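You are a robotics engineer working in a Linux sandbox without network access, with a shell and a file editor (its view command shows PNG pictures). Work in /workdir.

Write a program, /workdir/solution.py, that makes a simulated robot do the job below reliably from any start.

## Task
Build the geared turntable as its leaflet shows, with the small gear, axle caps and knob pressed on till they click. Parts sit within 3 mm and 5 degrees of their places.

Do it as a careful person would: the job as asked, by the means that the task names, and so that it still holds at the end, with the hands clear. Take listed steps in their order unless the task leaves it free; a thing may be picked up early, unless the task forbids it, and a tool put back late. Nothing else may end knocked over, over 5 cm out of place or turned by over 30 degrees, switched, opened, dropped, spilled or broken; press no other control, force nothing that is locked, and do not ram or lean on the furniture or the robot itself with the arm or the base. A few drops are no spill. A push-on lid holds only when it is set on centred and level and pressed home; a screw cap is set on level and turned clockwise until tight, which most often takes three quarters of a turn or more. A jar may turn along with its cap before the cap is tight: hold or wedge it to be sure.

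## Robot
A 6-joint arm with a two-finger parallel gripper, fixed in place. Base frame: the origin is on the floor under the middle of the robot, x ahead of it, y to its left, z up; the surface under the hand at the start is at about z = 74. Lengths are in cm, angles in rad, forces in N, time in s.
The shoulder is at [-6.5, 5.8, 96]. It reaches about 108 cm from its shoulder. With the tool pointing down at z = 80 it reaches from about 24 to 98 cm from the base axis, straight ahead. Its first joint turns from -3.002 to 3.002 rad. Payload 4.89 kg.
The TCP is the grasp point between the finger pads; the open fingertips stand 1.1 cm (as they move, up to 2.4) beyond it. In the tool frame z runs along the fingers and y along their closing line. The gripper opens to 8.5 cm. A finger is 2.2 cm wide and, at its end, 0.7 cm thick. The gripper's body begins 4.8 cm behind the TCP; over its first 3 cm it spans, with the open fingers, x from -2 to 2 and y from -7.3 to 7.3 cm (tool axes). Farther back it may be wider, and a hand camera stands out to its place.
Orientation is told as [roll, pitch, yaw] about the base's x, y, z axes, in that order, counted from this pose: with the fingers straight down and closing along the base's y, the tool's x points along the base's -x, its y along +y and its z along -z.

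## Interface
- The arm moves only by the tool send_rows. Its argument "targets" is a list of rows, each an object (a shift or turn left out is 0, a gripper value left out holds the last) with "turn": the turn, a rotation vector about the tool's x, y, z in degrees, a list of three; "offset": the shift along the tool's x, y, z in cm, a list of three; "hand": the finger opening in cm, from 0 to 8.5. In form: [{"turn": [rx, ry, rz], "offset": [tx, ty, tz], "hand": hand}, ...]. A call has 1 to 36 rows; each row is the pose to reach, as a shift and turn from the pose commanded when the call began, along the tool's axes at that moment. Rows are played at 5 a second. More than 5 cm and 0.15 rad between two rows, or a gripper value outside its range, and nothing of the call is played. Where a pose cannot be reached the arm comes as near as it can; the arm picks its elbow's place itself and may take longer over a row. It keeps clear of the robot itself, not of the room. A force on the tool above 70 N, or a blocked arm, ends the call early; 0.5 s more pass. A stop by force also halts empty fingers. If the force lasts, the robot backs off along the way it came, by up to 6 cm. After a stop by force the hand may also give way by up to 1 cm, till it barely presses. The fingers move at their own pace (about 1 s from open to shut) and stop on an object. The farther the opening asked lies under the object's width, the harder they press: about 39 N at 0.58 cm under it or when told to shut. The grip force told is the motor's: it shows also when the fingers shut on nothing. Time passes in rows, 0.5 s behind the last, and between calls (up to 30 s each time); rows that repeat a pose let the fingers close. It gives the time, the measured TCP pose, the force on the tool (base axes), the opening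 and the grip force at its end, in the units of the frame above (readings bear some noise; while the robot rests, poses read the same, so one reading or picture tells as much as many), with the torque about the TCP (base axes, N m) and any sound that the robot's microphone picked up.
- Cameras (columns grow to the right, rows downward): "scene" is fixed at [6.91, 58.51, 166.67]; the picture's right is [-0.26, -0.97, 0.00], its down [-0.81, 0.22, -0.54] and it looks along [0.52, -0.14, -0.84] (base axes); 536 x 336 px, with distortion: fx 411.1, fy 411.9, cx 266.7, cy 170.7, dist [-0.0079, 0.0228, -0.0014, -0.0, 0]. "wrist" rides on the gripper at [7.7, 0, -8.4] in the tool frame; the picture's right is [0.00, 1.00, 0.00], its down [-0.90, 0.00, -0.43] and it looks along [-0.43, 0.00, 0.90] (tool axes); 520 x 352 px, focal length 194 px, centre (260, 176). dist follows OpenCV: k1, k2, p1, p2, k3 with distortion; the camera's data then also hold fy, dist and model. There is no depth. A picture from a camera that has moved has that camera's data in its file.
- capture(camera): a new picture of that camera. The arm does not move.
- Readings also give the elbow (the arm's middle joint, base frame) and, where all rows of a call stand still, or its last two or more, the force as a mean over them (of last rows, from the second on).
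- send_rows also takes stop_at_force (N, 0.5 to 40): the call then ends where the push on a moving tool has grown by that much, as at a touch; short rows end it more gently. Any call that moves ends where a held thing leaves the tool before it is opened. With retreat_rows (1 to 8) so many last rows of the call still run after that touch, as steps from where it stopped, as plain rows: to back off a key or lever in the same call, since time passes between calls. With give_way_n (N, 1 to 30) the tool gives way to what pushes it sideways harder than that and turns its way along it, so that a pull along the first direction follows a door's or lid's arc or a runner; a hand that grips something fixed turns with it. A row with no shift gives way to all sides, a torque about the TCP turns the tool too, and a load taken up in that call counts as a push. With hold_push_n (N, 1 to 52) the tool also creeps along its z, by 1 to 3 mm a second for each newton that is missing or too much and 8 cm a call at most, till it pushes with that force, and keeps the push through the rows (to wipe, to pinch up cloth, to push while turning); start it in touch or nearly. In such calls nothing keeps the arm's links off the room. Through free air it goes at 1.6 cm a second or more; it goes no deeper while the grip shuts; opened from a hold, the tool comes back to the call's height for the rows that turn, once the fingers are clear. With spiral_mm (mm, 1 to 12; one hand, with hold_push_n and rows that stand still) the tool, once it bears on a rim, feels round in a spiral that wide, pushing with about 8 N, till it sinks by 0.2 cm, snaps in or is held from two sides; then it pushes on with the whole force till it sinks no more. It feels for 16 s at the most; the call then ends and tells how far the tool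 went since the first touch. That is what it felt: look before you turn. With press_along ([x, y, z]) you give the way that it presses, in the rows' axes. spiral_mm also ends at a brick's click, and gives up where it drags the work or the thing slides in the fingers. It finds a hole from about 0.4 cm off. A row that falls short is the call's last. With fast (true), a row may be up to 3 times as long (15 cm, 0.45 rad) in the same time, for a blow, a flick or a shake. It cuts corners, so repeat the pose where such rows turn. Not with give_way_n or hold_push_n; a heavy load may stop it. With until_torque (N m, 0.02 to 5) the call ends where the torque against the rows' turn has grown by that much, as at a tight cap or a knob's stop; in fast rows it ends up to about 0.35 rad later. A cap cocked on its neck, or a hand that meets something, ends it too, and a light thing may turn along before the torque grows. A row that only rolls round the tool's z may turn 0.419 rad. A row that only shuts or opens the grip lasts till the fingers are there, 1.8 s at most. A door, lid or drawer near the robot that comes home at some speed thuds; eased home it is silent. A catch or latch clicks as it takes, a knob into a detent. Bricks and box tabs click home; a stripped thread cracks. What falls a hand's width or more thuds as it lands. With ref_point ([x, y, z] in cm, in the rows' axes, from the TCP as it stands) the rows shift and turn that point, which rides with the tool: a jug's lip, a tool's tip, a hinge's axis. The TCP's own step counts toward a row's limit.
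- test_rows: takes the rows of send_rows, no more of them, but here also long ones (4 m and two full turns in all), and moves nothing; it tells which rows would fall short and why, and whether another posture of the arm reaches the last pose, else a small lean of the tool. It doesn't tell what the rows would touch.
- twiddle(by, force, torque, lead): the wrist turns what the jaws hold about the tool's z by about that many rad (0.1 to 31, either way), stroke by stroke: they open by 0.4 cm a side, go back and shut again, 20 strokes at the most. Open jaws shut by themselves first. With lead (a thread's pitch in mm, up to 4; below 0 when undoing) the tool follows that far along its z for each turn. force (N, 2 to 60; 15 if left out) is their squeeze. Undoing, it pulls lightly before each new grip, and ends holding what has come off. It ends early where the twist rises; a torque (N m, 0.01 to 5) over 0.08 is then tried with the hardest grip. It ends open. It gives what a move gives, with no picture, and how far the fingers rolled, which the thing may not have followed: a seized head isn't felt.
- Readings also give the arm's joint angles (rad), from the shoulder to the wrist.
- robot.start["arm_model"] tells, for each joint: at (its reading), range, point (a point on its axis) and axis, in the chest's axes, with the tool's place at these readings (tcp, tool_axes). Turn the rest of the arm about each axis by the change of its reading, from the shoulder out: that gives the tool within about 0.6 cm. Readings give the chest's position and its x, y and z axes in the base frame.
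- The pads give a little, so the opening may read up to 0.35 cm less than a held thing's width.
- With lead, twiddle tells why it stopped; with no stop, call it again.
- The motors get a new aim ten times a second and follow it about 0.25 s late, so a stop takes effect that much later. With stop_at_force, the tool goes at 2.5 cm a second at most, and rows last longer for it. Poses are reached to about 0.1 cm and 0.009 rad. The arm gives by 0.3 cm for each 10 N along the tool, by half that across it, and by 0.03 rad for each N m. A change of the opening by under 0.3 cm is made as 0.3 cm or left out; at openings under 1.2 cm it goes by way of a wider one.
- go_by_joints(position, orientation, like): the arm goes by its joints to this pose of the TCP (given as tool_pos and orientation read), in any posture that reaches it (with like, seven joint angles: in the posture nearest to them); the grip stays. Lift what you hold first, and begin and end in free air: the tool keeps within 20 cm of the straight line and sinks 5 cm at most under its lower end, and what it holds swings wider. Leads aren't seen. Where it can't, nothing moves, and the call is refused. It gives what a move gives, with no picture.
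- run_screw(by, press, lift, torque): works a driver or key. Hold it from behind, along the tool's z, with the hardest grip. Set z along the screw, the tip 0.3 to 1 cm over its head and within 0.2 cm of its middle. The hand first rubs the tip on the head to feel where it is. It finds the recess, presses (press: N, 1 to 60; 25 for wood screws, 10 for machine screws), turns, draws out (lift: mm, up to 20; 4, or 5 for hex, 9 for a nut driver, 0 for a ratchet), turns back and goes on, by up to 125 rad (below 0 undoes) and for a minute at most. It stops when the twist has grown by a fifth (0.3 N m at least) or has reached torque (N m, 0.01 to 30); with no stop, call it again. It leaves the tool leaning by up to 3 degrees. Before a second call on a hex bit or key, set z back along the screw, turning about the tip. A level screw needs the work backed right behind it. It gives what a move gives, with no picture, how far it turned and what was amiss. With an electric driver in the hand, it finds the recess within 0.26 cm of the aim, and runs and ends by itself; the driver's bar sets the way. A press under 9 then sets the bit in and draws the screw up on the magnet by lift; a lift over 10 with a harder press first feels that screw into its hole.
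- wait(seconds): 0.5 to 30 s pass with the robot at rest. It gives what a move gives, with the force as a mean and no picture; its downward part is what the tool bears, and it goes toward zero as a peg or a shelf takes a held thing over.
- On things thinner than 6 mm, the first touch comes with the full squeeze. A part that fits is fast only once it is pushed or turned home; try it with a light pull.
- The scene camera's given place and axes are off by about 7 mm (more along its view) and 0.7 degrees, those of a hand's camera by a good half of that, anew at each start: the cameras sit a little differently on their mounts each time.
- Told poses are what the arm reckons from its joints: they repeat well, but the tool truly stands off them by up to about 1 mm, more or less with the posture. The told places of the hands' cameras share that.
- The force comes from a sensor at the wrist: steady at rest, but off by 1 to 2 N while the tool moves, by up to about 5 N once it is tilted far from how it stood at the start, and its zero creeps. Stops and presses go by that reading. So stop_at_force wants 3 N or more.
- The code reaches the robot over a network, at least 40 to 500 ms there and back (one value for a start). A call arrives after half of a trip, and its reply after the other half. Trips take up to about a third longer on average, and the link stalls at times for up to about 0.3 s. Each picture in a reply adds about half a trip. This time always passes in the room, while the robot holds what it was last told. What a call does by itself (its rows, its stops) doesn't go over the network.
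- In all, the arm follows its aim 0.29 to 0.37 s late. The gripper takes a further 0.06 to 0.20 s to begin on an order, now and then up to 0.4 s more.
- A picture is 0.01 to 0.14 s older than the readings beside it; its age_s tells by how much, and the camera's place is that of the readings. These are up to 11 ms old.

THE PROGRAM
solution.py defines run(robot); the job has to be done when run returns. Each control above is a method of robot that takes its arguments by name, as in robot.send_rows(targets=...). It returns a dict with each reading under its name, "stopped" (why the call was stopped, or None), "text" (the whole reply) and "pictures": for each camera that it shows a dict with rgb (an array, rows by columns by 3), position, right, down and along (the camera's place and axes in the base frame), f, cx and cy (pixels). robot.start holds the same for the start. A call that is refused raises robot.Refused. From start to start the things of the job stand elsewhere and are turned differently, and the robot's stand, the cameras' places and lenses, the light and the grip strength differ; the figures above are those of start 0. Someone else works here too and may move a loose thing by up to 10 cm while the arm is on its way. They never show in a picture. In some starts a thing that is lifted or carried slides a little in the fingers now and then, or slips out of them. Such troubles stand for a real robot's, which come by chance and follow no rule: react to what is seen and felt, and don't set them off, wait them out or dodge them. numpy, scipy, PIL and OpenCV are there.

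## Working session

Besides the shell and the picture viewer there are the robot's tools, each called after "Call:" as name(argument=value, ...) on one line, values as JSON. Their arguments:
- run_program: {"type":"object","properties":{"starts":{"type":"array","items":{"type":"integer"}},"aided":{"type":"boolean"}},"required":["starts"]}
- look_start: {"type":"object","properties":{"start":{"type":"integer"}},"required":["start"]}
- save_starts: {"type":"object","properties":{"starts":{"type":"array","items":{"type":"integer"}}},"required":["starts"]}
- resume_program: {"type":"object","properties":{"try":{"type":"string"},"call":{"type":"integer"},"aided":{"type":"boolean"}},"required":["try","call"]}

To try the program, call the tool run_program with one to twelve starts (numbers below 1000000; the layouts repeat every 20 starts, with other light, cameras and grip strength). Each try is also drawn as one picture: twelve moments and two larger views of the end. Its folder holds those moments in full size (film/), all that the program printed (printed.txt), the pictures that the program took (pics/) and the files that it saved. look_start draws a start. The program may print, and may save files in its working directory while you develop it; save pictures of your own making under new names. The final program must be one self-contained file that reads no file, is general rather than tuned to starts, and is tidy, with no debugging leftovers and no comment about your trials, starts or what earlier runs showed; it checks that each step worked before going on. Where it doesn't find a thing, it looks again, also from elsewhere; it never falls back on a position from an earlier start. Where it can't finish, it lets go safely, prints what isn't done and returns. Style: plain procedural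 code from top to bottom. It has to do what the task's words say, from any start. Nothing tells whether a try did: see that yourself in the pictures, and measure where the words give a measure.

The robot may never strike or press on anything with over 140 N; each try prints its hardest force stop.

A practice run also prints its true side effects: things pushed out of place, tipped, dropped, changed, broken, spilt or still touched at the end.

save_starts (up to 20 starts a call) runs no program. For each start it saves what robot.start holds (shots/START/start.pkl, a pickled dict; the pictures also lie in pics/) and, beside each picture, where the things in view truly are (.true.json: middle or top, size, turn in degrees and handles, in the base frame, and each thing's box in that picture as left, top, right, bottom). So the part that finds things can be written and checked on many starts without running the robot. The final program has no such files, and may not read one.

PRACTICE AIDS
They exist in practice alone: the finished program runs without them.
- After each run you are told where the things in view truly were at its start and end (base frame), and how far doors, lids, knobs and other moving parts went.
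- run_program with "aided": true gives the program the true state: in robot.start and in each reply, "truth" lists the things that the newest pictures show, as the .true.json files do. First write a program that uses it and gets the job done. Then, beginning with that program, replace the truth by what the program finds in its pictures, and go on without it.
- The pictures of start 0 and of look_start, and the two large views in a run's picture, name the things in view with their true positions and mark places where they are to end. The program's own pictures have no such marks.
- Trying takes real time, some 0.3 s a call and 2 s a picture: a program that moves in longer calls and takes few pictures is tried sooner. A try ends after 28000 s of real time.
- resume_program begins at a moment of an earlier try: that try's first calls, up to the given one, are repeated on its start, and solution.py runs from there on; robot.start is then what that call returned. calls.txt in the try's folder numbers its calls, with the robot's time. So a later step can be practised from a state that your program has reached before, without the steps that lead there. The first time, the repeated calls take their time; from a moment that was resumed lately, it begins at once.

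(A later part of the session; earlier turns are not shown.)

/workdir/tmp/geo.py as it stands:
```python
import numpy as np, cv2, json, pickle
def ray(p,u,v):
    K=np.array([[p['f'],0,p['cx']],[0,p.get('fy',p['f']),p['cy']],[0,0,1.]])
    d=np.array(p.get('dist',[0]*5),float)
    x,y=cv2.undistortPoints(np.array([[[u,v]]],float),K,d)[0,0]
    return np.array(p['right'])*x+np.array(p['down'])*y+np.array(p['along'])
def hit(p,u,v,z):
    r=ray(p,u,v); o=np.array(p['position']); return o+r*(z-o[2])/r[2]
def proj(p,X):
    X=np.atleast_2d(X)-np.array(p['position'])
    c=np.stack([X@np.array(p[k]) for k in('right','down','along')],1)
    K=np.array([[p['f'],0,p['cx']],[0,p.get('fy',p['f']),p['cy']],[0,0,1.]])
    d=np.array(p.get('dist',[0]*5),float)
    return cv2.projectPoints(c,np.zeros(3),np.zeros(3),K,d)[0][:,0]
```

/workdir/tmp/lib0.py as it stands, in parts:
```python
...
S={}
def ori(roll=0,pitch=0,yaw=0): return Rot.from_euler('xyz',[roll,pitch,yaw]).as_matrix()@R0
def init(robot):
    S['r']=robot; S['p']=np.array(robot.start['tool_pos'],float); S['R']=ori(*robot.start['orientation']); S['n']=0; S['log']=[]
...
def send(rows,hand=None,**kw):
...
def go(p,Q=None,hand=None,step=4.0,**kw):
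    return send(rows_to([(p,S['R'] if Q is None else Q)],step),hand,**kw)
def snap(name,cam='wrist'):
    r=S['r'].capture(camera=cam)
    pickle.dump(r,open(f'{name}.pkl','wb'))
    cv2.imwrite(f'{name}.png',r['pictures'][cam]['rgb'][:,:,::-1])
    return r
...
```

Call:
run_program(starts=[0], aided=true)

```text
start 0: the program ran to its end; ended at 92 s after 66 calls; force stops 0; side effects: none; picture: runs/003_start0/film.png
truly, at the start (base frame, cm): turntable base middle [62.7, 40.0, 76.8], turned -42.0 degrees; battery middle [50.8, 27.8, 76.0], turned -162.0 degrees; axle bearing middle [36.4, 58.2, 74.3], turned -94.0 degrees; planet gear middle [63.7, 69.5, 74.5], turned -37.0 degrees; axle bearing middle [55.6, 56.3, 74.3], turned 27.0 degrees; planet gear middle [45.0, 66.2, 74.5], turned -72.0 degrees; axle bearing middle [50.6, 75.1, 74.3], turned -136.0 degrees; planet gear middle [41.3, 43.2, 74.5], turned 168.0 degrees; ring gear middle [90.1, 11.0, 75.5], turned -103.0 degrees; platter middle [79.9, 48.7, 75.3], turned -48.0 degrees; model rocket middle [93.3, 39.5, 78.2], turned -84.0 degrees; axle cap middle [67.8, 63.2, 74.5], turned -83.0 degrees; axle cap middle [39.0, 35.7, 74.5], turned -139.0 degrees; axle cap middle [40.4, 62.1, 74.5], turned -103.0 degrees; small gear middle [30.6, 47.2, 75.0], turned 75.0 degrees; speed knob middle [62.5, 21.9, 74.9], turned -42.0 degrees
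truly, at the end (base frame, cm): turntable base middle [62.7, 40.0, 76.8], turned -42.0 degrees; battery middle [50.8, 27.8, 76.0], turned -162.0 degrees; axle bearing middle [36.4, 58.2, 74.3], turned -94.0 degrees; planet gear middle [63.7, 69.5, 74.5], turned -37.0 degrees; axle bearing middle [55.6, 56.3, 74.3], turned 27.0 degrees; planet gear middle [45.0, 66.2, 74.5], turned -72.0 degrees; axle bearing middle [50.6, 75.1, 74.3], turned -136.0 degrees; planet gear middle [41.3, 43.2, 74.5], turned 168.0 degrees; ring gear middle [90.1, 11.0, 75.5], turned -103.0 degrees; platter middle [79.9, 48.7, 75.3], turned -48.0 degrees; model rocket middle [93.3, 39.5, 78.2], turned -84.0 degrees; axle cap middle [67.8, 63.2, 74.5], turned -83.0 degrees; axle cap middle [39.0, 35.7, 74.5], turned -139.0 degrees; axle cap middle [40.4, 62.1, 74.5], turned -103.0 degrees; small gear middle [30.6, 47.2, 75.0], turned 75.0 degrees; speed knob middle [62.5, 21.9, 74.9], turned -42.0 degrees
t: 2.6
tool_pos: [45.01, 44.97, 105.02]
orientation: [0.0, 0.002, 0.002]
force: [0.3, -0.1, 0.3]
wrist_torque: [0.01, 0.05, 0.0]
grip_width: 8.51
grip_force: 0.0
joint angles: [0.628, 0.23, 0.0, 1.548, 1.777, 1.571, 0.627]
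elbow: [13.4, 6.3, 137.4]
joints allow a turn about the tool's z of: [2.443, -3.665]
chest position: [0.02, -0.0, 96.0]
chest axes: [[1.0, -0.0001, 0.0], [0.0001, 1.0, 0.0], [0.0, 0.0, 1.0]]
dict_keys(['stopped', 'text', 't', 'tool_pos', 'orientation', 'force', 'wrist_torque', 'grip_width', 'grip_force', 'joint angles', 'elbow', "joints allow a turn about the tool's z of", 'chest position', 'chest axes', 'truth', 'pictures']) dict_keys([])
[-0.67705114 -0.55220483  0.48648903]
[80.75, 64.68, 105.4] [ 80.76613493  64.75801506 105.37725472]
[80.42, 74.25, 105.91] [ 80.37549292  78.61344888 106.17183153]
[87.31, 65.8, 105.94] [ 87.27549292  70.15344888 106.17183153]
[94.18, 57.41, 105.94] [ 94.17549292  61.69344888 106.17183153]
[91.32, 54.84, 98.87] [91.22549292 59.14344888 99.17183153]
[84.45, 63.26, 98.91] [84.32549292 67.60344888 99.17183153]
[77.48, 71.75, 98.89] [77.42549292 76.06344888 99.17183153]
[77.41, 66.96, 93.37] [77.36549292 71.20344888 93.57183153]
[86.64, 55.65, 93.25] [86.56549292 59.92344888 93.57183153]
base [60.79, 35.71, 87.71] [0.0, -0.002, 0.003] [0.372, 0.515, 0.0, 1.625, 2.142, 1.571, 0.368]
base2 [60.79, 35.71, 82.65] [0.0, -0.002, 0.002] [0.372, 0.585, 0.0, 1.663, 2.25, 1.571, 0.368]
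bat [48.91, 23.53, 81.61] [0.0, -0.002, 0.002] [0.225, 0.304, 0.0, 2.168, 2.473, 1.571, 0.222]
knob [60.58, 17.64, 79.67] [0.0, -0.002, 0.003] [0.077, 0.49, 0.0, 1.936, 2.429, 1.571, 0.073]
sun [28.7, 42.89, 79.59] [0.0, -0.002, 0.002] [0.805, 0.344, 0.0, 2.192, 2.536, 1.573, 0.803]
pl [39.43, 38.94, 78.62] [0.0, -0.002, 0.003] [0.597, 0.414, 0.0, 2.119, 2.532, 1.573, 0.595]
bear [34.53, 53.96, 77.71] [0.0, -0.002, 0.002] [0.864, 0.59, 0.0, 1.831, 2.421, 1.573, 0.86]
cap [38.52, 57.82, 77.66] [0.0, -0.002, 0.002] [0.855, 0.681, 0.0, 1.658, 2.339, 1.573, 0.853]
plat [77.97, 44.39, 84.69] [0.0, -0.002, 0.002] [0.394, 0.993, 0.0, 0.843, 1.838, 1.571, 0.391]
ring [88.19, 6.69, 82.63] [0.002, -0.002, 0.002] [-0.082, 0.953, 0.0, 0.977, 1.932, 1.569, -0.086]
rocket [89.04, 35.17, 86.71] [0.0, 0.0, 0.002] [0.251, 1.225, 0.0, 0.335, 1.56, 1.571, 0.25]
```

```bash
cd /workdir; ls runs/003_start0 runs/003_start0/* | head -120; cat runs/003_start0/calls.txt | head -20; cd runs/003_start0; python3 -c "
import cv2,numpy as np,glob
fs=sorted(glob.glob('**/leaf*.png',recursive=True)); print(fs)
ims=[cv2.imread(f)[::-1,::-1] for f in fs]
cv2.imwrite('/workdir/tmp/a.png',np.vstack([np.hstack(ims[i:i+3]) for i in (0,3,6)]))
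"
```

```text
runs/003_start0/base.pkl
runs/003_start0/base.png
runs/003_start0/base2.pkl
runs/003_start0/base2.png
runs/003_start0/bat.pkl
runs/003_start0/bat.png
runs/003_start0/bear.pkl
runs/003_start0/bear.png
runs/003_start0/calls.txt
runs/003_start0/cap.pkl
runs/003_start0/cap.png
runs/003_start0/film.png
runs/003_start0/knob.pkl
runs/003_start0/knob.png
runs/003_start0/leaf0.pkl
runs/003_start0/leaf0.png
runs/003_start0/leaf1.pkl
runs/003_start0/leaf1.png
runs/003_start0/leaf2.pkl
runs/003_start0/leaf2.png
runs/003_start0/leaf3.pkl
runs/003_start0/leaf3.png
runs/003_start0/leaf4.pkl
runs/003_start0/leaf4.png
runs/003_start0/leaf5.pkl
runs/003_start0/leaf5.png
runs/003_start0/leaf6.pkl
runs/003_start0/leaf6.png
runs/003_start0/leaf7.pkl
runs/003_start0/leaf7.png
runs/003_start0/leaf8.pkl
runs/003_start0/leaf8.png
runs/003_start0/pl.pkl
runs/003_start0/pl.png
runs/003_start0/plat.pkl
runs/003_start0/plat.png
runs/003_start0/printed.txt
runs/003_start0/ring.pkl
runs/003_start0/ring.png
runs/003_start0/rocket.pkl
runs/003_start0/rocket.png
runs/003_start0/solution.py
runs/003_start0/sun.pkl
runs/003_start0/sun.png

runs/003_start0:
base.pkl
base.png
base2.pkl
base2.png
bat.pkl
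bat.png
bear.pkl
bear.png
calls.txt
cap.pkl
cap.png
film
film.png
knob.pkl
knob.png
leaf0.pkl
leaf0.png
leaf1.pkl
leaf1.png
leaf2.pkl
leaf2.png
leaf3.pkl
leaf3.png
leaf4.pkl
leaf4.png
leaf5.pkl
leaf5.png
leaf6.pkl
leaf6.png
leaf7.pkl
leaf7.png
leaf8.pkl
leaf8.png
pics
pl.pkl
pl.png
plat.pkl
plat.png
printed.txt
ring.pkl
ring.png
rocket.pkl
rocket.png
solution.py
sun.pkl
sun.png

runs/003_start0/film:
00_0s.png
01_11s.png
02_16s.png
03_27s.png
04_32s.png
05_43s.png
06_48s.png
07_58s.png
08_64s.png
09_76s.png
10_82s.png
11_92s.png

runs/003_start0/pics:
000_scene.json
000_scene.png
000_wrist.json
000_wrist.png
004_wrist.json
004_wrist.png
006_wrist.json
006_wrist.png
009_wrist.json
009_wrist.png
011_wrist.json
011_wrist.png
1 2.6 s send_rows
2 5.8 s send_rows
3 6.0 s capture
4 8.1 s send_rows
5 8.4 s capture
6 11.0 s send_rows
7 11.3 s capture
8 12.9 s send_rows
9 13.2 s capture
10 15.8 s send_rows
11 16.0 s capture
12 17.7 s send_rows
13 17.9 s capture
14 19.6 s send_rows
15 19.9 s capture
16 21.3 s send_rows
17 21.6 s capture
18 23.4 s send_rows
19 23.7 s capture
20 26.6 s send_rows
['leaf0.png', 'leaf1.png', 'leaf2.png', 'leaf3.png', 'leaf4.png', 'leaf5.png', 'leaf6.png', 'leaf7.png', 'leaf8.png']
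```

View /workdir/tmp/a.png

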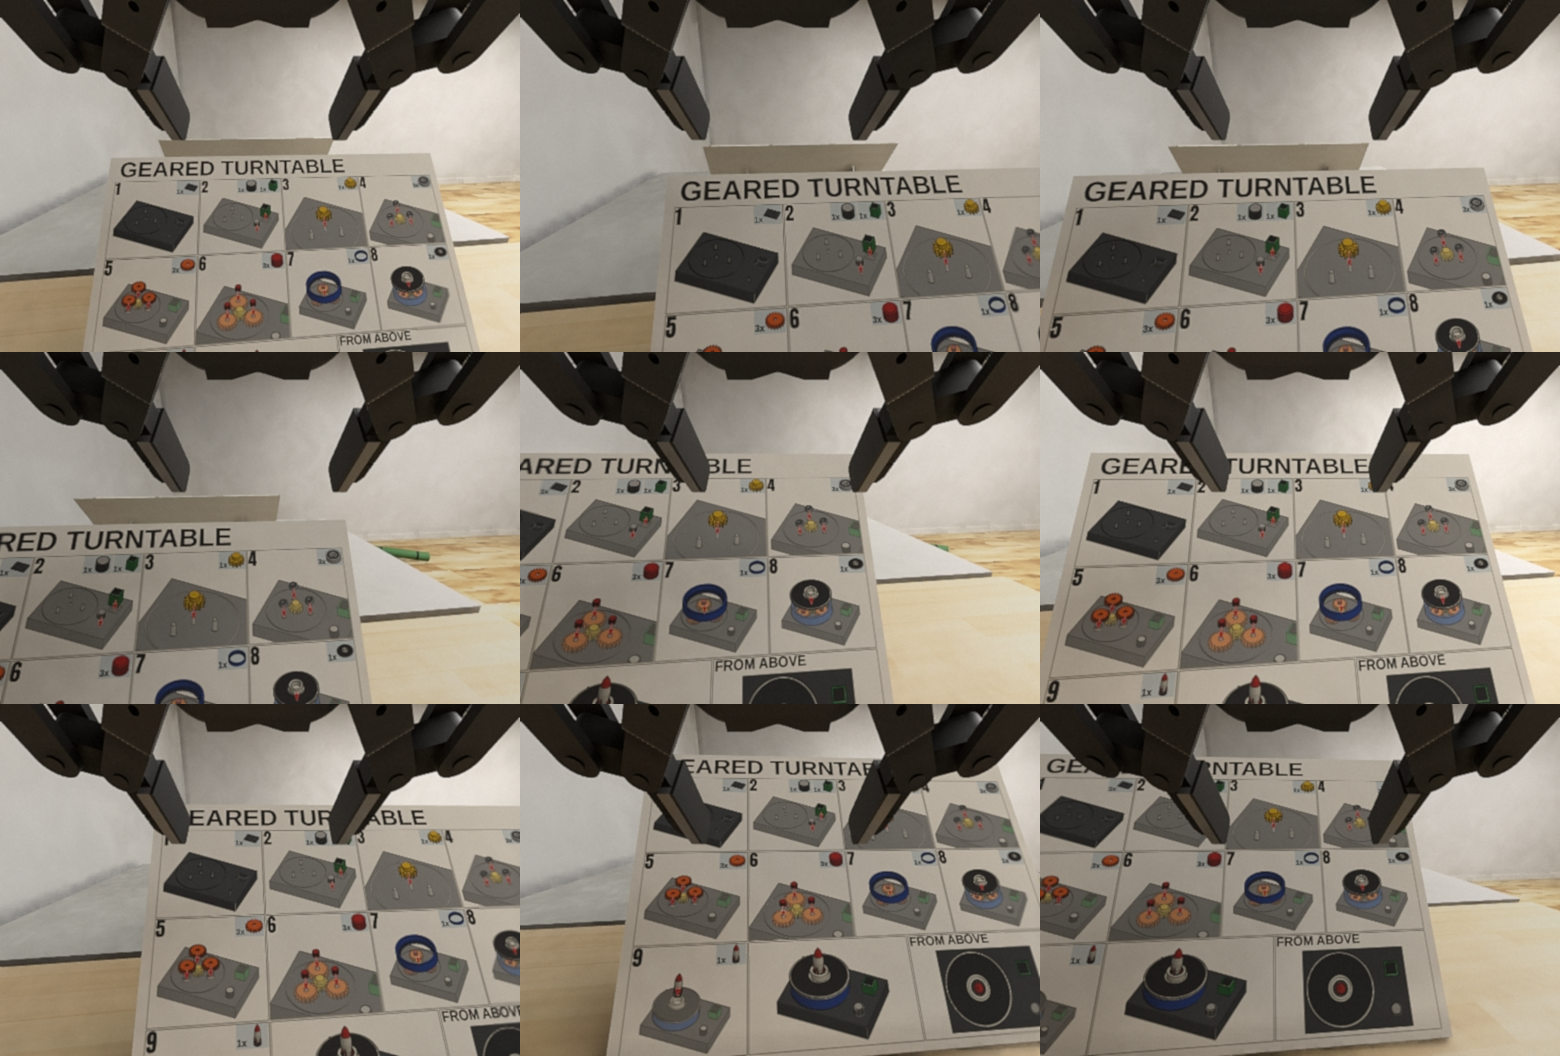

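```bash
cd /workdir/runs/003_start0; python3 -c "
import cv2,numpy as np,glob
def L(n): return cv2.imread(n+'.png')[::-1,::-1]
def up(a,k): return cv2.resize(a,None,fx=k,fy=k,interpolation=cv2.INTER_LANCZOS4)
a=up(L('leaf3')[190:310,10:370],4.4); b=up(L('leaf8')[225:345,70:430],4.4); c=up(L('leaf5')[200:320,10:370],4.4)
cv2.imwrite('/workdir/tmp/a.png',np.vstack([a,b]))
ims=[L(n) for n in 'base base2 bat knob sun pl bear cap plat ring rocket leaf0'.split()]
cv2.imwrite('/workdir/tmp/b.png',np.vstack([np.hstack(ims[i:i+3]) for i in (0,3,6,9)]))
"
```

```text
(no output)
```

View /workdir/tmp/a.png

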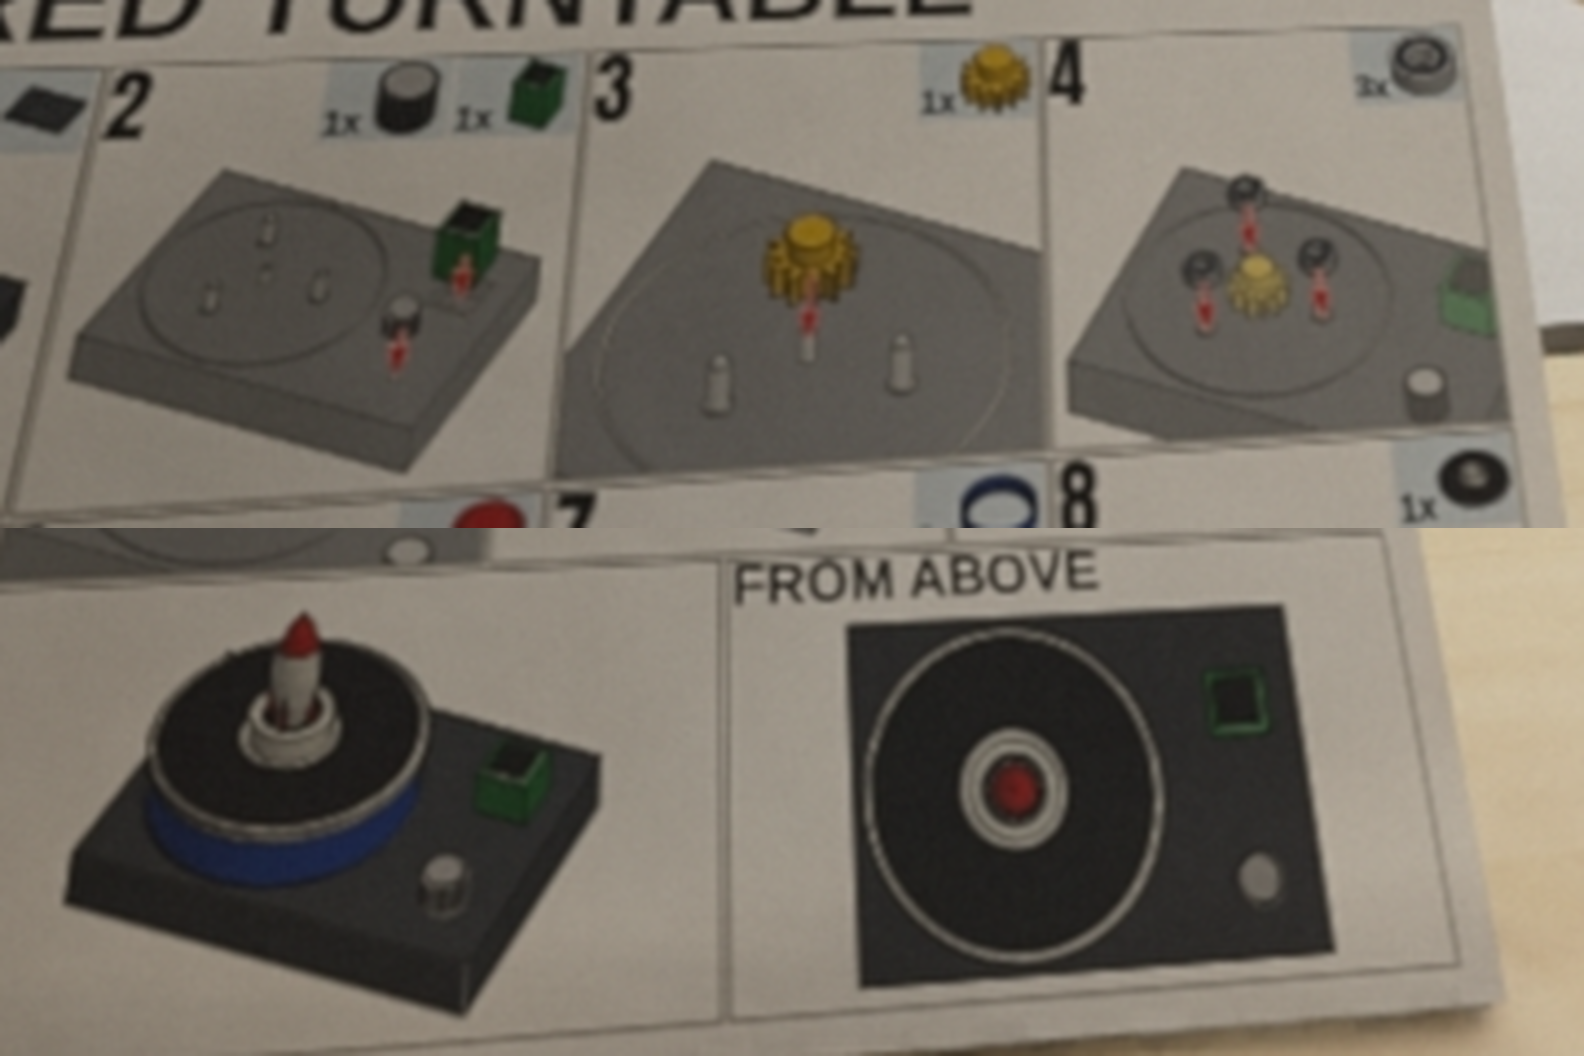

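View /workdir/tmp/b.png

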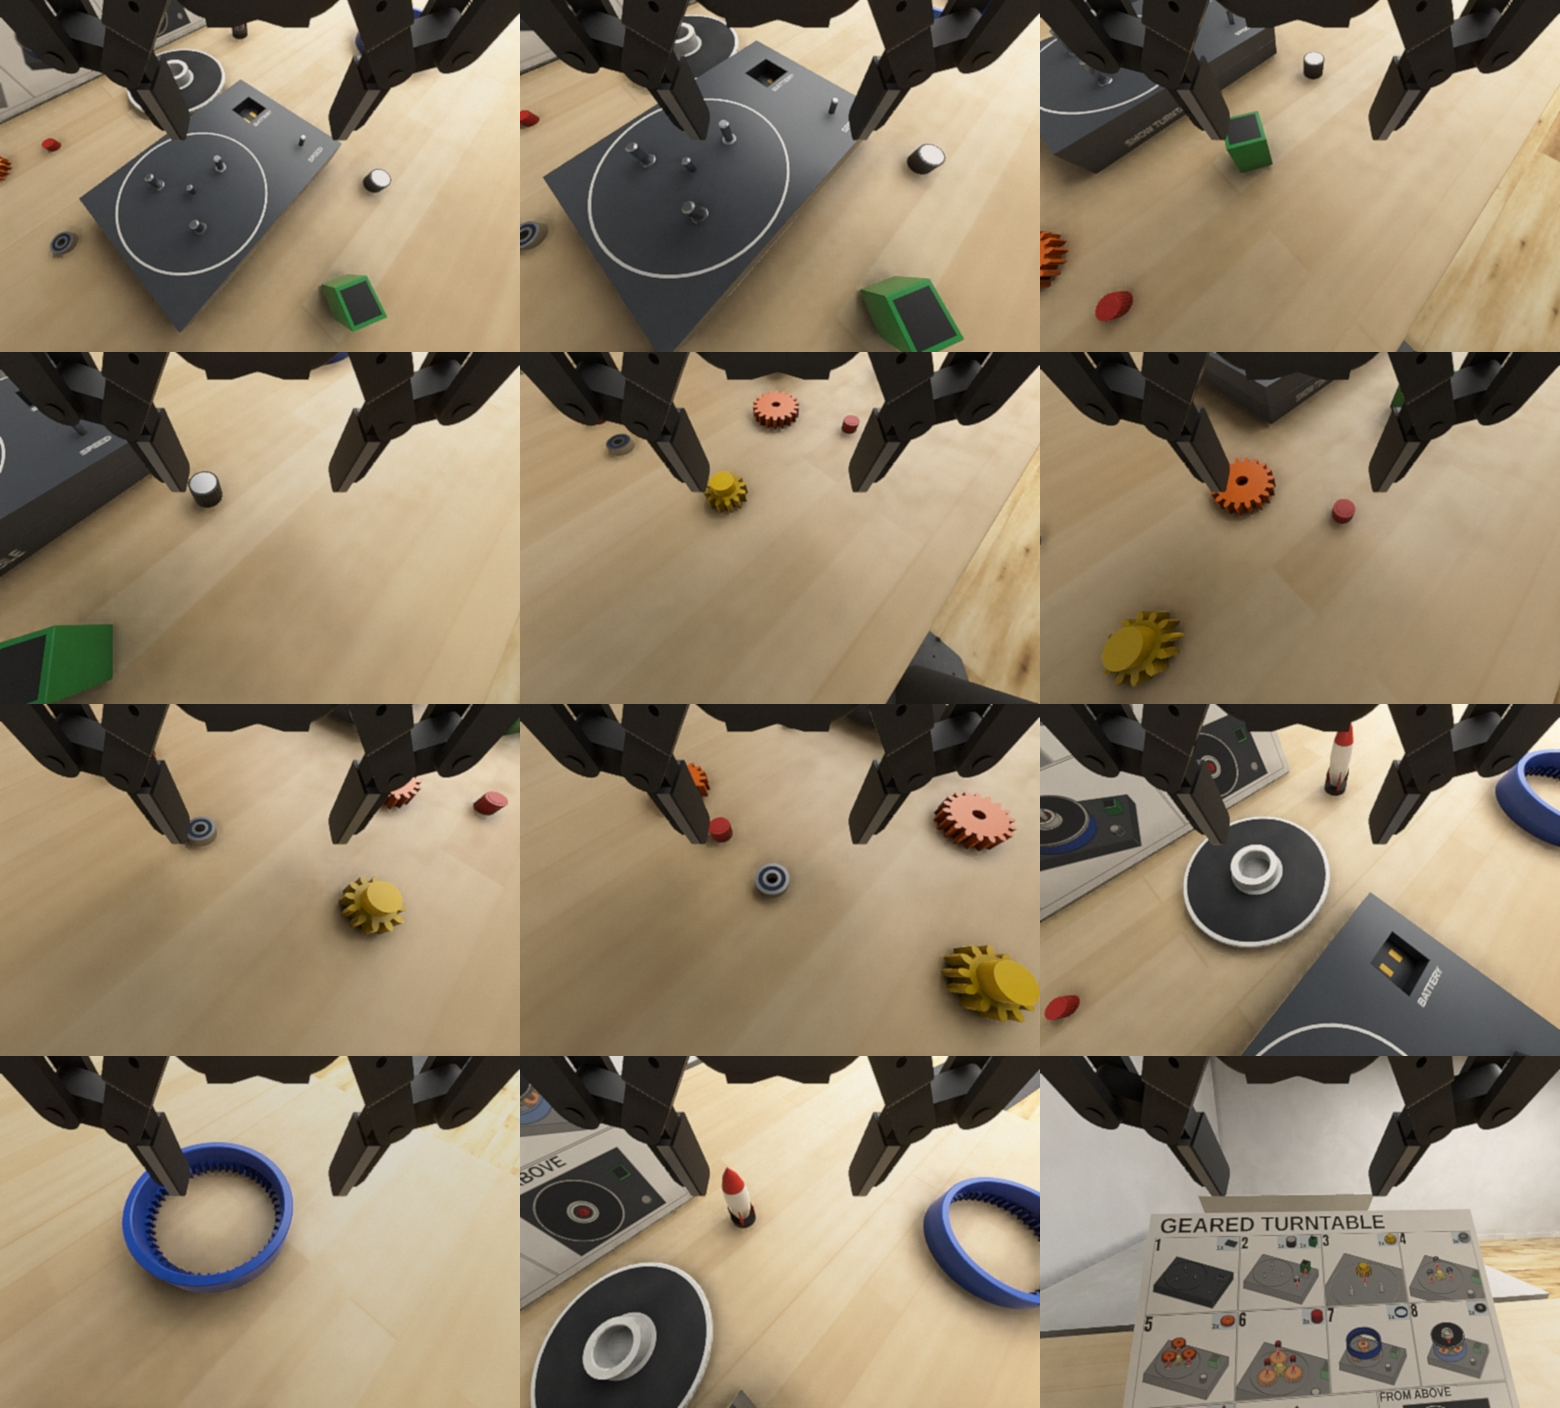

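```bash
cd /workdir
cat tmp/lib0.py > solution.py; cat >> solution.py <<'E'
def run(robot):
    init(robot)
    r=go([62.7,40,100],ori())
    c=np.array([62.7,40,0]); k=0
    for yaw in (-120,-60,0,60,120,180):
        Q=ori(0,0,np.radians(yaw))
        for back,z in ((4,92),(0,84),(6,82.5)):
            r=go(c-Q[:,0]*back+[0,0,z],Q); print(k,yaw,np.round(S['p'],2),r['tool_pos'],r['orientation'])
            snap(f'b{k}'); k+=1
        go(c+[0,0,92])
    go(c+[0,0,92],ori(0,0,1.0))
    for name,x,y,z in [('bat',50.8,27.8,81),('knob',62.5,21.9,80),('sun',30.6,47.2,78),('pl',41.3,43.2,78),('bear',36.4,58.2,78),('cap',39,35.7,78),('plat',79.9,48.7,82),('ring',90.1,11,80),('rocket',93.3,39.5,85)]:
        go([S['p'][0],S['p'][1],90])
        for j,(yaw,back) in enumerate(((-60,0),(-60,5),(60,0))):
            if name=='plat' and j==1: back=2
            Q=ori(0,0,np.radians(yaw))
            if j==0: go([x,y,90],Q)
            r=go(np.array([x,y,z])-Q[:,0]*back,Q)
            snap(f'{name}{j}')
    go([80,30,95],ori())
    go([30,60,95]);r=go([28,62,80]); print(r['tool_pos'],r['orientation'])
    for d in (0.02,0.02,0.02,0.05,0.05,-0.02,-0.02,-0.05,0.1,-0.1):
        r=go(S['p']+[d,d,0]); print(np.round(S['p'],3),r['tool_pos'],r['orientation'])
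    for h in (8.5,7,6,5,4,3,2,1,0):
        go([28,62,79],hand=h); r=send([(S['p'],S['R'])],hand=h); print(h,r['grip_width'],r['grip_force'],r['t']); snap(f'hand{h}')
        r=go([28,62,74.5],step=0.2,stop_at_force=3); print('touch',h,r['tool_pos'],r['force'],r['t'])
        r=robot.send_rows(targets=[{'offset':[0,0,-1]}]); print('  up 1',r['tool_pos'],r['force'])
        S['p']=np.array(r['tool_pos'])
    go([28,62,90])
E
```

```text
(no output)
```

Call:
run_program(starts=[0])

```text
start 0: the program ran to its end; ended at 267 s after 175 calls; force stops 0; side effects: none; picture: runs/004_start0/film.png
truly, at the start (base frame, cm): turntable base middle [62.7, 40.0, 76.8], turned -42.0 degrees; battery middle [50.8, 27.8, 76.0], turned -162.0 degrees; axle bearing middle [36.4, 58.2, 74.3], turned -94.0 degrees; planet gear middle [63.7, 69.5, 74.5], turned -37.0 degrees; axle bearing middle [55.6, 56.3, 74.3], turned 27.0 degrees; planet gear middle [45.0, 66.2, 74.5], turned -72.0 degrees; axle bearing middle [50.6, 75.1, 74.3], turned -136.0 degrees; planet gear middle [41.3, 43.2, 74.5], turned 168.0 degrees; ring gear middle [90.1, 11.0, 75.5], turned -103.0 degrees; platter middle [79.9, 48.7, 75.3], turned -48.0 degrees; model rocket middle [93.3, 39.5, 78.2], turned -84.0 degrees; axle cap middle [67.8, 63.2, 74.5], turned -83.0 degrees; axle cap middle [39.0, 35.7, 74.5], turned -139.0 degrees; axle cap middle [40.4, 62.1, 74.5], turned -103.0 degrees; small gear middle [30.6, 47.2, 75.0], turned 75.0 degrees; speed knob middle [62.5, 21.9, 74.9], turned -42.0 degrees
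truly, at the end (base frame, cm): turntable base middle [62.7, 40.0, 76.8], turned -42.0 degrees; battery middle [50.8, 27.8, 76.0], turned -162.0 degrees; axle bearing middle [36.4, 58.2, 74.3], turned -94.0 degrees; planet gear middle [63.7, 69.5, 74.5], turned -37.0 degrees; axle bearing middle [55.6, 56.3, 74.3], turned 27.0 degrees; planet gear middle [45.0, 66.2, 74.5], turned -72.0 degrees; axle bearing middle [50.6, 75.1, 74.3], turned -136.0 degrees; planet gear middle [41.3, 43.2, 74.5], turned 168.0 degrees; ring gear middle [90.1, 11.0, 75.5], turned -103.0 degrees; platter middle [79.9, 48.7, 75.3], turned -48.0 degrees; model rocket middle [93.3, 39.5, 78.2], turned -84.0 degrees; axle cap middle [67.8, 63.2, 74.5], turned -83.0 degrees; axle cap middle [39.0, 35.7, 74.5], turned -139.0 degrees; axle cap middle [40.4, 62.1, 74.5], turned -103.0 degrees; small gear middle [32.5, 55.4, 75.0], turned 73.0 degrees; speed knob middle [62.5, 21.9, 74.9], turned -42.0 degrees
05, -1.046]
6 0 [66.7 40.  92. ] [66.75, 40.0, 92.02] [0.0, 0.002, -0.002]
7 0 [62.7 40.  84. ] [62.69, 39.99, 84.04] [0.0, 0.002, -0.002]
8 0 [68.7 40.  82.5] [68.71, 40.0, 82.56] [0.0, 0.003, -0.002]
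9 60 [64.7  43.46 92.  ] [64.71, 43.45, 92.02] [0.0, 0.004, 1.049]
10 60 [62.7 40.  84. ] [62.72, 39.96, 84.08] [0.0, 0.004, 1.049]
11 60 [65.7 45.2 82.5] [65.69, 45.14, 82.56] [0.0, 0.007, 1.049]
12 120 [60.7  43.46 92.  ] [60.68, 43.44, 91.97] [0.0, 0.003, 2.096]
13 120 [62.7 40.  84. ] [62.7, 39.93, 84.06] [0.002, 0.002, 2.094]
14 120 [59.7 45.2 82.5] [59.7, 45.17, 82.5] [0.0, 0.005, 2.094]
15 180 [58.7 40.  92. ] [58.67, 39.95, 92.03] [0.0, 0.004, 3.138]
16 180 [62.7 40.  84. ] [62.66, 39.98, 84.07] [0.0, 0.002, 3.136]
17 180 [56.7 40.  82.5] [56.69, 40.0, 82.52] [0.0, 0.005, 3.137]
[27.09, 2.8, 89.89] [-0.009, -0.014, 0.738]
[28.02 62.02 80.  ] [27.09, 2.79, 89.9] [-0.009, -0.014, 0.738]
[28.04 62.04 80.  ] [27.11, 2.9, 89.89] [-0.009, -0.014, 0.738]
[28.06 62.06 80.  ] [27.11, 2.9, 89.89] [-0.009, -0.014, 0.738]
[28.11 62.11 80.  ] [27.12, 3.0, 89.9] [-0.009, -0.014, 0.737]
[28.16 62.16 80.  ] [27.12, 3.0, 89.9] [-0.009, -0.014, 0.738]
[28.14 62.14 80.  ] [27.12, 3.0, 89.9] [-0.009, -0.014, 0.738]
[28.12 62.12 80.  ] [27.12, 3.0, 89.9] [-0.009, -0.014, 0.738]
[28.07 62.07 80.  ] [27.12, 2.91, 89.89] [-0.009, -0.015, 0.738]
[28.17 62.17 80.  ] [27.14, 3.06, 89.9] [-0.009, -0.014, 0.737]
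[28.07 62.07 80.  ] [27.11, 2.91, 89.91] [-0.009, -0.015, 0.738]
8.5 8.51 0.0 207.0
touch 8.5 [27.18, 2.85, 86.24] [1.3, 0.2, 0.6] 211.6
  up 1 [27.16, 2.83, 87.29] [0.8, 0.2, 0.4]
7 7.04 0.1 215.7
touch 7 [26.84, 3.16, 86.46] [1.0, -0.1, 0.4] 218.3
  up 1 [26.84, 3.15, 87.39] [1.4, 0.0, 0.2]
6 6.05 0.2 222.4
touch 6 [26.79, 3.17, 86.49] [0.6, -0.1, 0.4] 225.1
  up 1 [26.78, 3.18, 87.5] [0.6, 0.0, -0.3]
5 5.04 0.2 229.2
touch 5 [26.8, 3.23, 86.48] [0.7, -0.4, 0.2] 231.9
  up 1 [26.71, 3.27, 87.48] [0.9, -0.6, 0.3]
4 4.05 0.1 236.1
touch 4 [26.68, 3.32, 86.48] [0.6, -0.1, 0.9] 238.8
  up 1 [26.68, 3.35, 87.51] [0.3, -0.3, 0.1]
3 3.04 0.0 243.0
touch 3 [26.59, 3.43, 86.53] [0.5, -0.2, 0.8] 245.7
  up 1 [26.56, 3.47, 87.52] [0.7, -0.3, 0.0]
2 2.05 0.0 249.9
touch 2 [26.54, 3.48, 86.58] [0.0, -0.2, 0.3] 252.6
  up 1 [26.5, 3.5, 87.54] [1.2, -0.1, 0.2]
1 1.03 0.0 256.1
touch 1 [26.41, 3.68, 86.67] [0.5, 0.2, 1.6] 258.8
  up 1 [26.4, 3.69, 87.62] [0.3, -0.3, 0.1]
0 0.0 27.9 262.2
touch 0 [26.21, 3.84, 86.76] [-0.3, -0.2, 1.4] 264.9
  up 1 [26.19, 3.86, 87.74] [0.1, -0.1, 0.4]
```

```bash
cd /workdir/runs/004_start0; head -8 printed.txt; python3 -c "
import pickle
for n in 'bat knob sun pl bear cap plat ring rocket'.split():
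  for j in range(3):
    r=pickle.load(open(f'{n}{j}.pkl','rb')); print(n,j,r['t'],r['tool_pos'],r['orientation'],r['joint angles'])
r=pickle.load(open('b0.pkl','rb')); print(r['text'])
"
```

```text
0 -120 [60.7  36.54 92.  ] [60.71, 36.47, 92.02] [0.0, 0.001, -2.094]
1 -120 [62.7 40.  84. ] [62.7, 39.92, 84.07] [0.0, -0.001, -2.096]
2 -120 [59.7 34.8 82.5] [59.65, 34.76, 82.55] [0.0, 0.002, -2.096]
3 -60 [64.7  36.54 92.  ] [64.68, 36.5, 92.06] [0.0, 0.004, -1.045]
4 -60 [62.7 40.  84. ] [62.68, 39.94, 84.06] [-0.002, 0.002, -1.047]
5 -60 [65.7 34.8 82.5] [65.68, 34.77, 82.53] [0.0, 0.005, -1.046]
6 0 [66.7 40.  92. ] [66.75, 40.0, 92.02] [0.0, 0.002, -0.002]
7 0 [62.7 40.  84. ] [62.69, 39.99, 84.04] [0.0, 0.002, -0.002]Traceback (most recent call last):
  File "<string>", line 5, in <module>
    r=pickle.load(open(f'{n}{j}.pkl','rb')); print(n,j,r['t'],r['tool_pos'],r['orientation'],r['joint angles'])
                                                       ~^^^^^
KeyError: 't'
```

View /workdir/runs/004_start0/film.png

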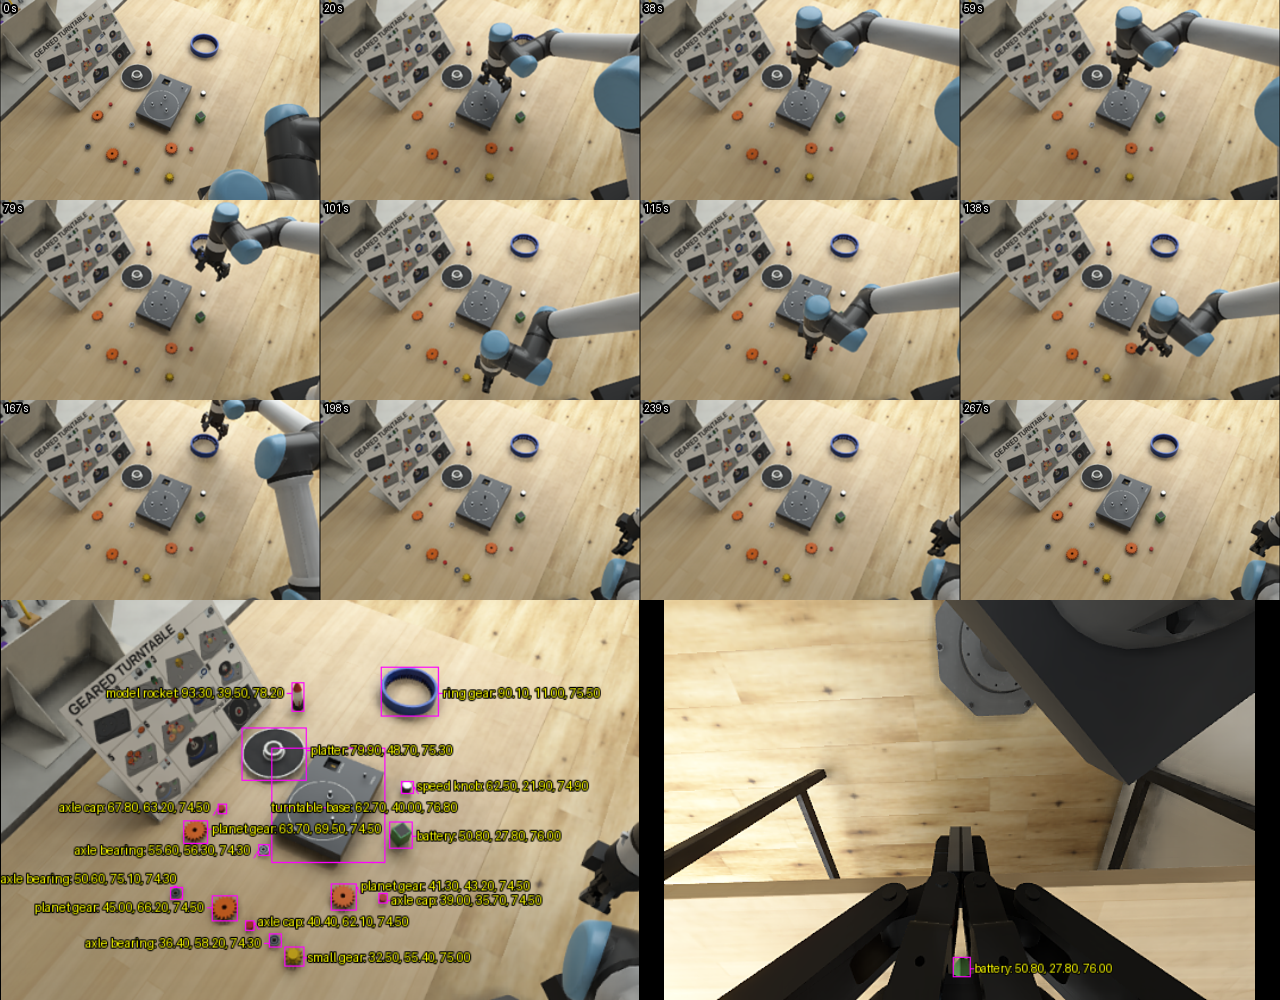

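```bash
cd /workdir/runs/004_start0; python3 -c "
import pickle,numpy as np
for n in 'bat knob sun pl bear cap plat ring rocket'.split():
  for j in range(3):
    r=pickle.load(open(f'{n}{j}.pkl','rb')); p=r['pictures']['wrist']
    y=p['right']; x=-0.43*p['along']-0.903*p['down']; z=np.cross(x,y)
    print(n,j,np.round(p['position']-7.7*x+8.4*z,2),np.degrees(np.arctan2(-y[0],y[1])).round(1))
print(r['text'],r.keys())
"
```

```text
bat 0 [50.76 27.61 81.08] -60.0
bat 1 [53.19 23.29 81.1 ] -60.0
bat 2 [50.72 27.69 81.06] 60.0
knob 0 [62.41 21.66 80.05] -59.9
knob 1 [64.95 17.33 80.08] -59.9
knob 2 [62.43 21.7  80.07] 60.0
sun 0 [30.48 46.97 78.07] -60.2
sun 1 [32.99 42.67 78.06] -60.2
sun 2 [30.57 47.04 78.08] 60.0
pl 0 [41.23 42.99 78.06] -60.2
pl 1 [43.71 38.66 78.06] -60.2
pl 2 [41.29 43.07 78.07] 60.1
bear 0 [36.32 57.98 78.04] -60.2
bear 1 [38.89 53.69 78.09] -60.2
bear 2 [36.36 58.06 78.04] 60.0
cap 0 [38.93 35.52 78.07] -60.1
cap 1 [41.42 31.19 78.07] -60.1
cap 2 [38.98 35.56 78.07] 59.9
plat 0 [79.86 48.51 82.06] -60.2
plat 1 [80.85 46.79 82.07] -60.2
plat 2 [79.85 48.53 82.05] 59.9
ring 0 [90.01 10.77 80.06] -59.9
ring 1 [92.53  6.49 80.03] -59.8
ring 2 [90.05 10.78 80.07] 59.8
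rocket 0 [91.9  29.16 85.02] -17.7
rocket 1 [93.27 28.61 85.  ] -17.7
rocket 2 [88.51 30.14 84.92] 102.2
taken dict_keys(['stopped', 'text', 'taken', 'pictures'])
```

```bash
cd /workdir/runs/004_start0; cat >> /workdir/tmp/geo.py <<'E'
def load(f):
    return pickle.load(open(f,'rb'))['pictures']['wrist']
def crop(p,X,half,k,flip=True):
    u,v=proj(p,X)[0]
    M=np.array([[1/k,0,u-half],[0,1/k,v-half]])
    im=cv2.warpAffine(p['rgb'][:,:,::-1],M,(int(2*half*k),)*2,flags=cv2.INTER_CUBIC|cv2.WARP_INVERSE_MAP)
    return im[::-1,::-1].copy() if flip else im
def grid(ims,n):
    ims=list(ims)
    while len(ims)%n: ims.append(np.zeros_like(ims[0]))
    return np.vstack([np.hstack(ims[i:i+n]) for i in range(0,len(ims),n)])
E
python3 -c "
import sys; sys.path.insert(0,'/workdir/tmp')
from geo import *
ims=[]
for n,X,h in [('bat',(50.8,27.8,76),50),('knob',(62.5,21.9,75),30),('sun',(30.6,47.2,75),50),('pl',(41.3,43.2,74.5),50),('bear',(36.4,58.2,74.3),25),('cap',(39,35.7,74.5),25),('plat',(79.9,48.7,75.3),100),('ring',(90.1,11,75.5),125)]:
  for j in range(3):
    ims.append(crop(load(f'{n}{j}.pkl'),X,h,125/h)[:250,:250])
cv2.imwrite('/workdir/tmp/a.png',grid(ims,6))
p=load('b8.pkl'); q=load('b17.pkl')
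a=cv2.resize(p['rgb'][::-1,::-1,::-1][60:350,130:400],None,fx=3,fy=3,interpolation=cv2.INTER_CUBIC);b=cv2.resize(load('b4.pkl')['rgb'][::-1,::-1,::-1][60:350,130:400],None,fx=3,fy=3,interpolation=cv2.INTER_CUBIC)
cv2.imwrite('/workdir/tmp/b.png',np.hstack([a,b]))
"
```

```text
(no output)
```

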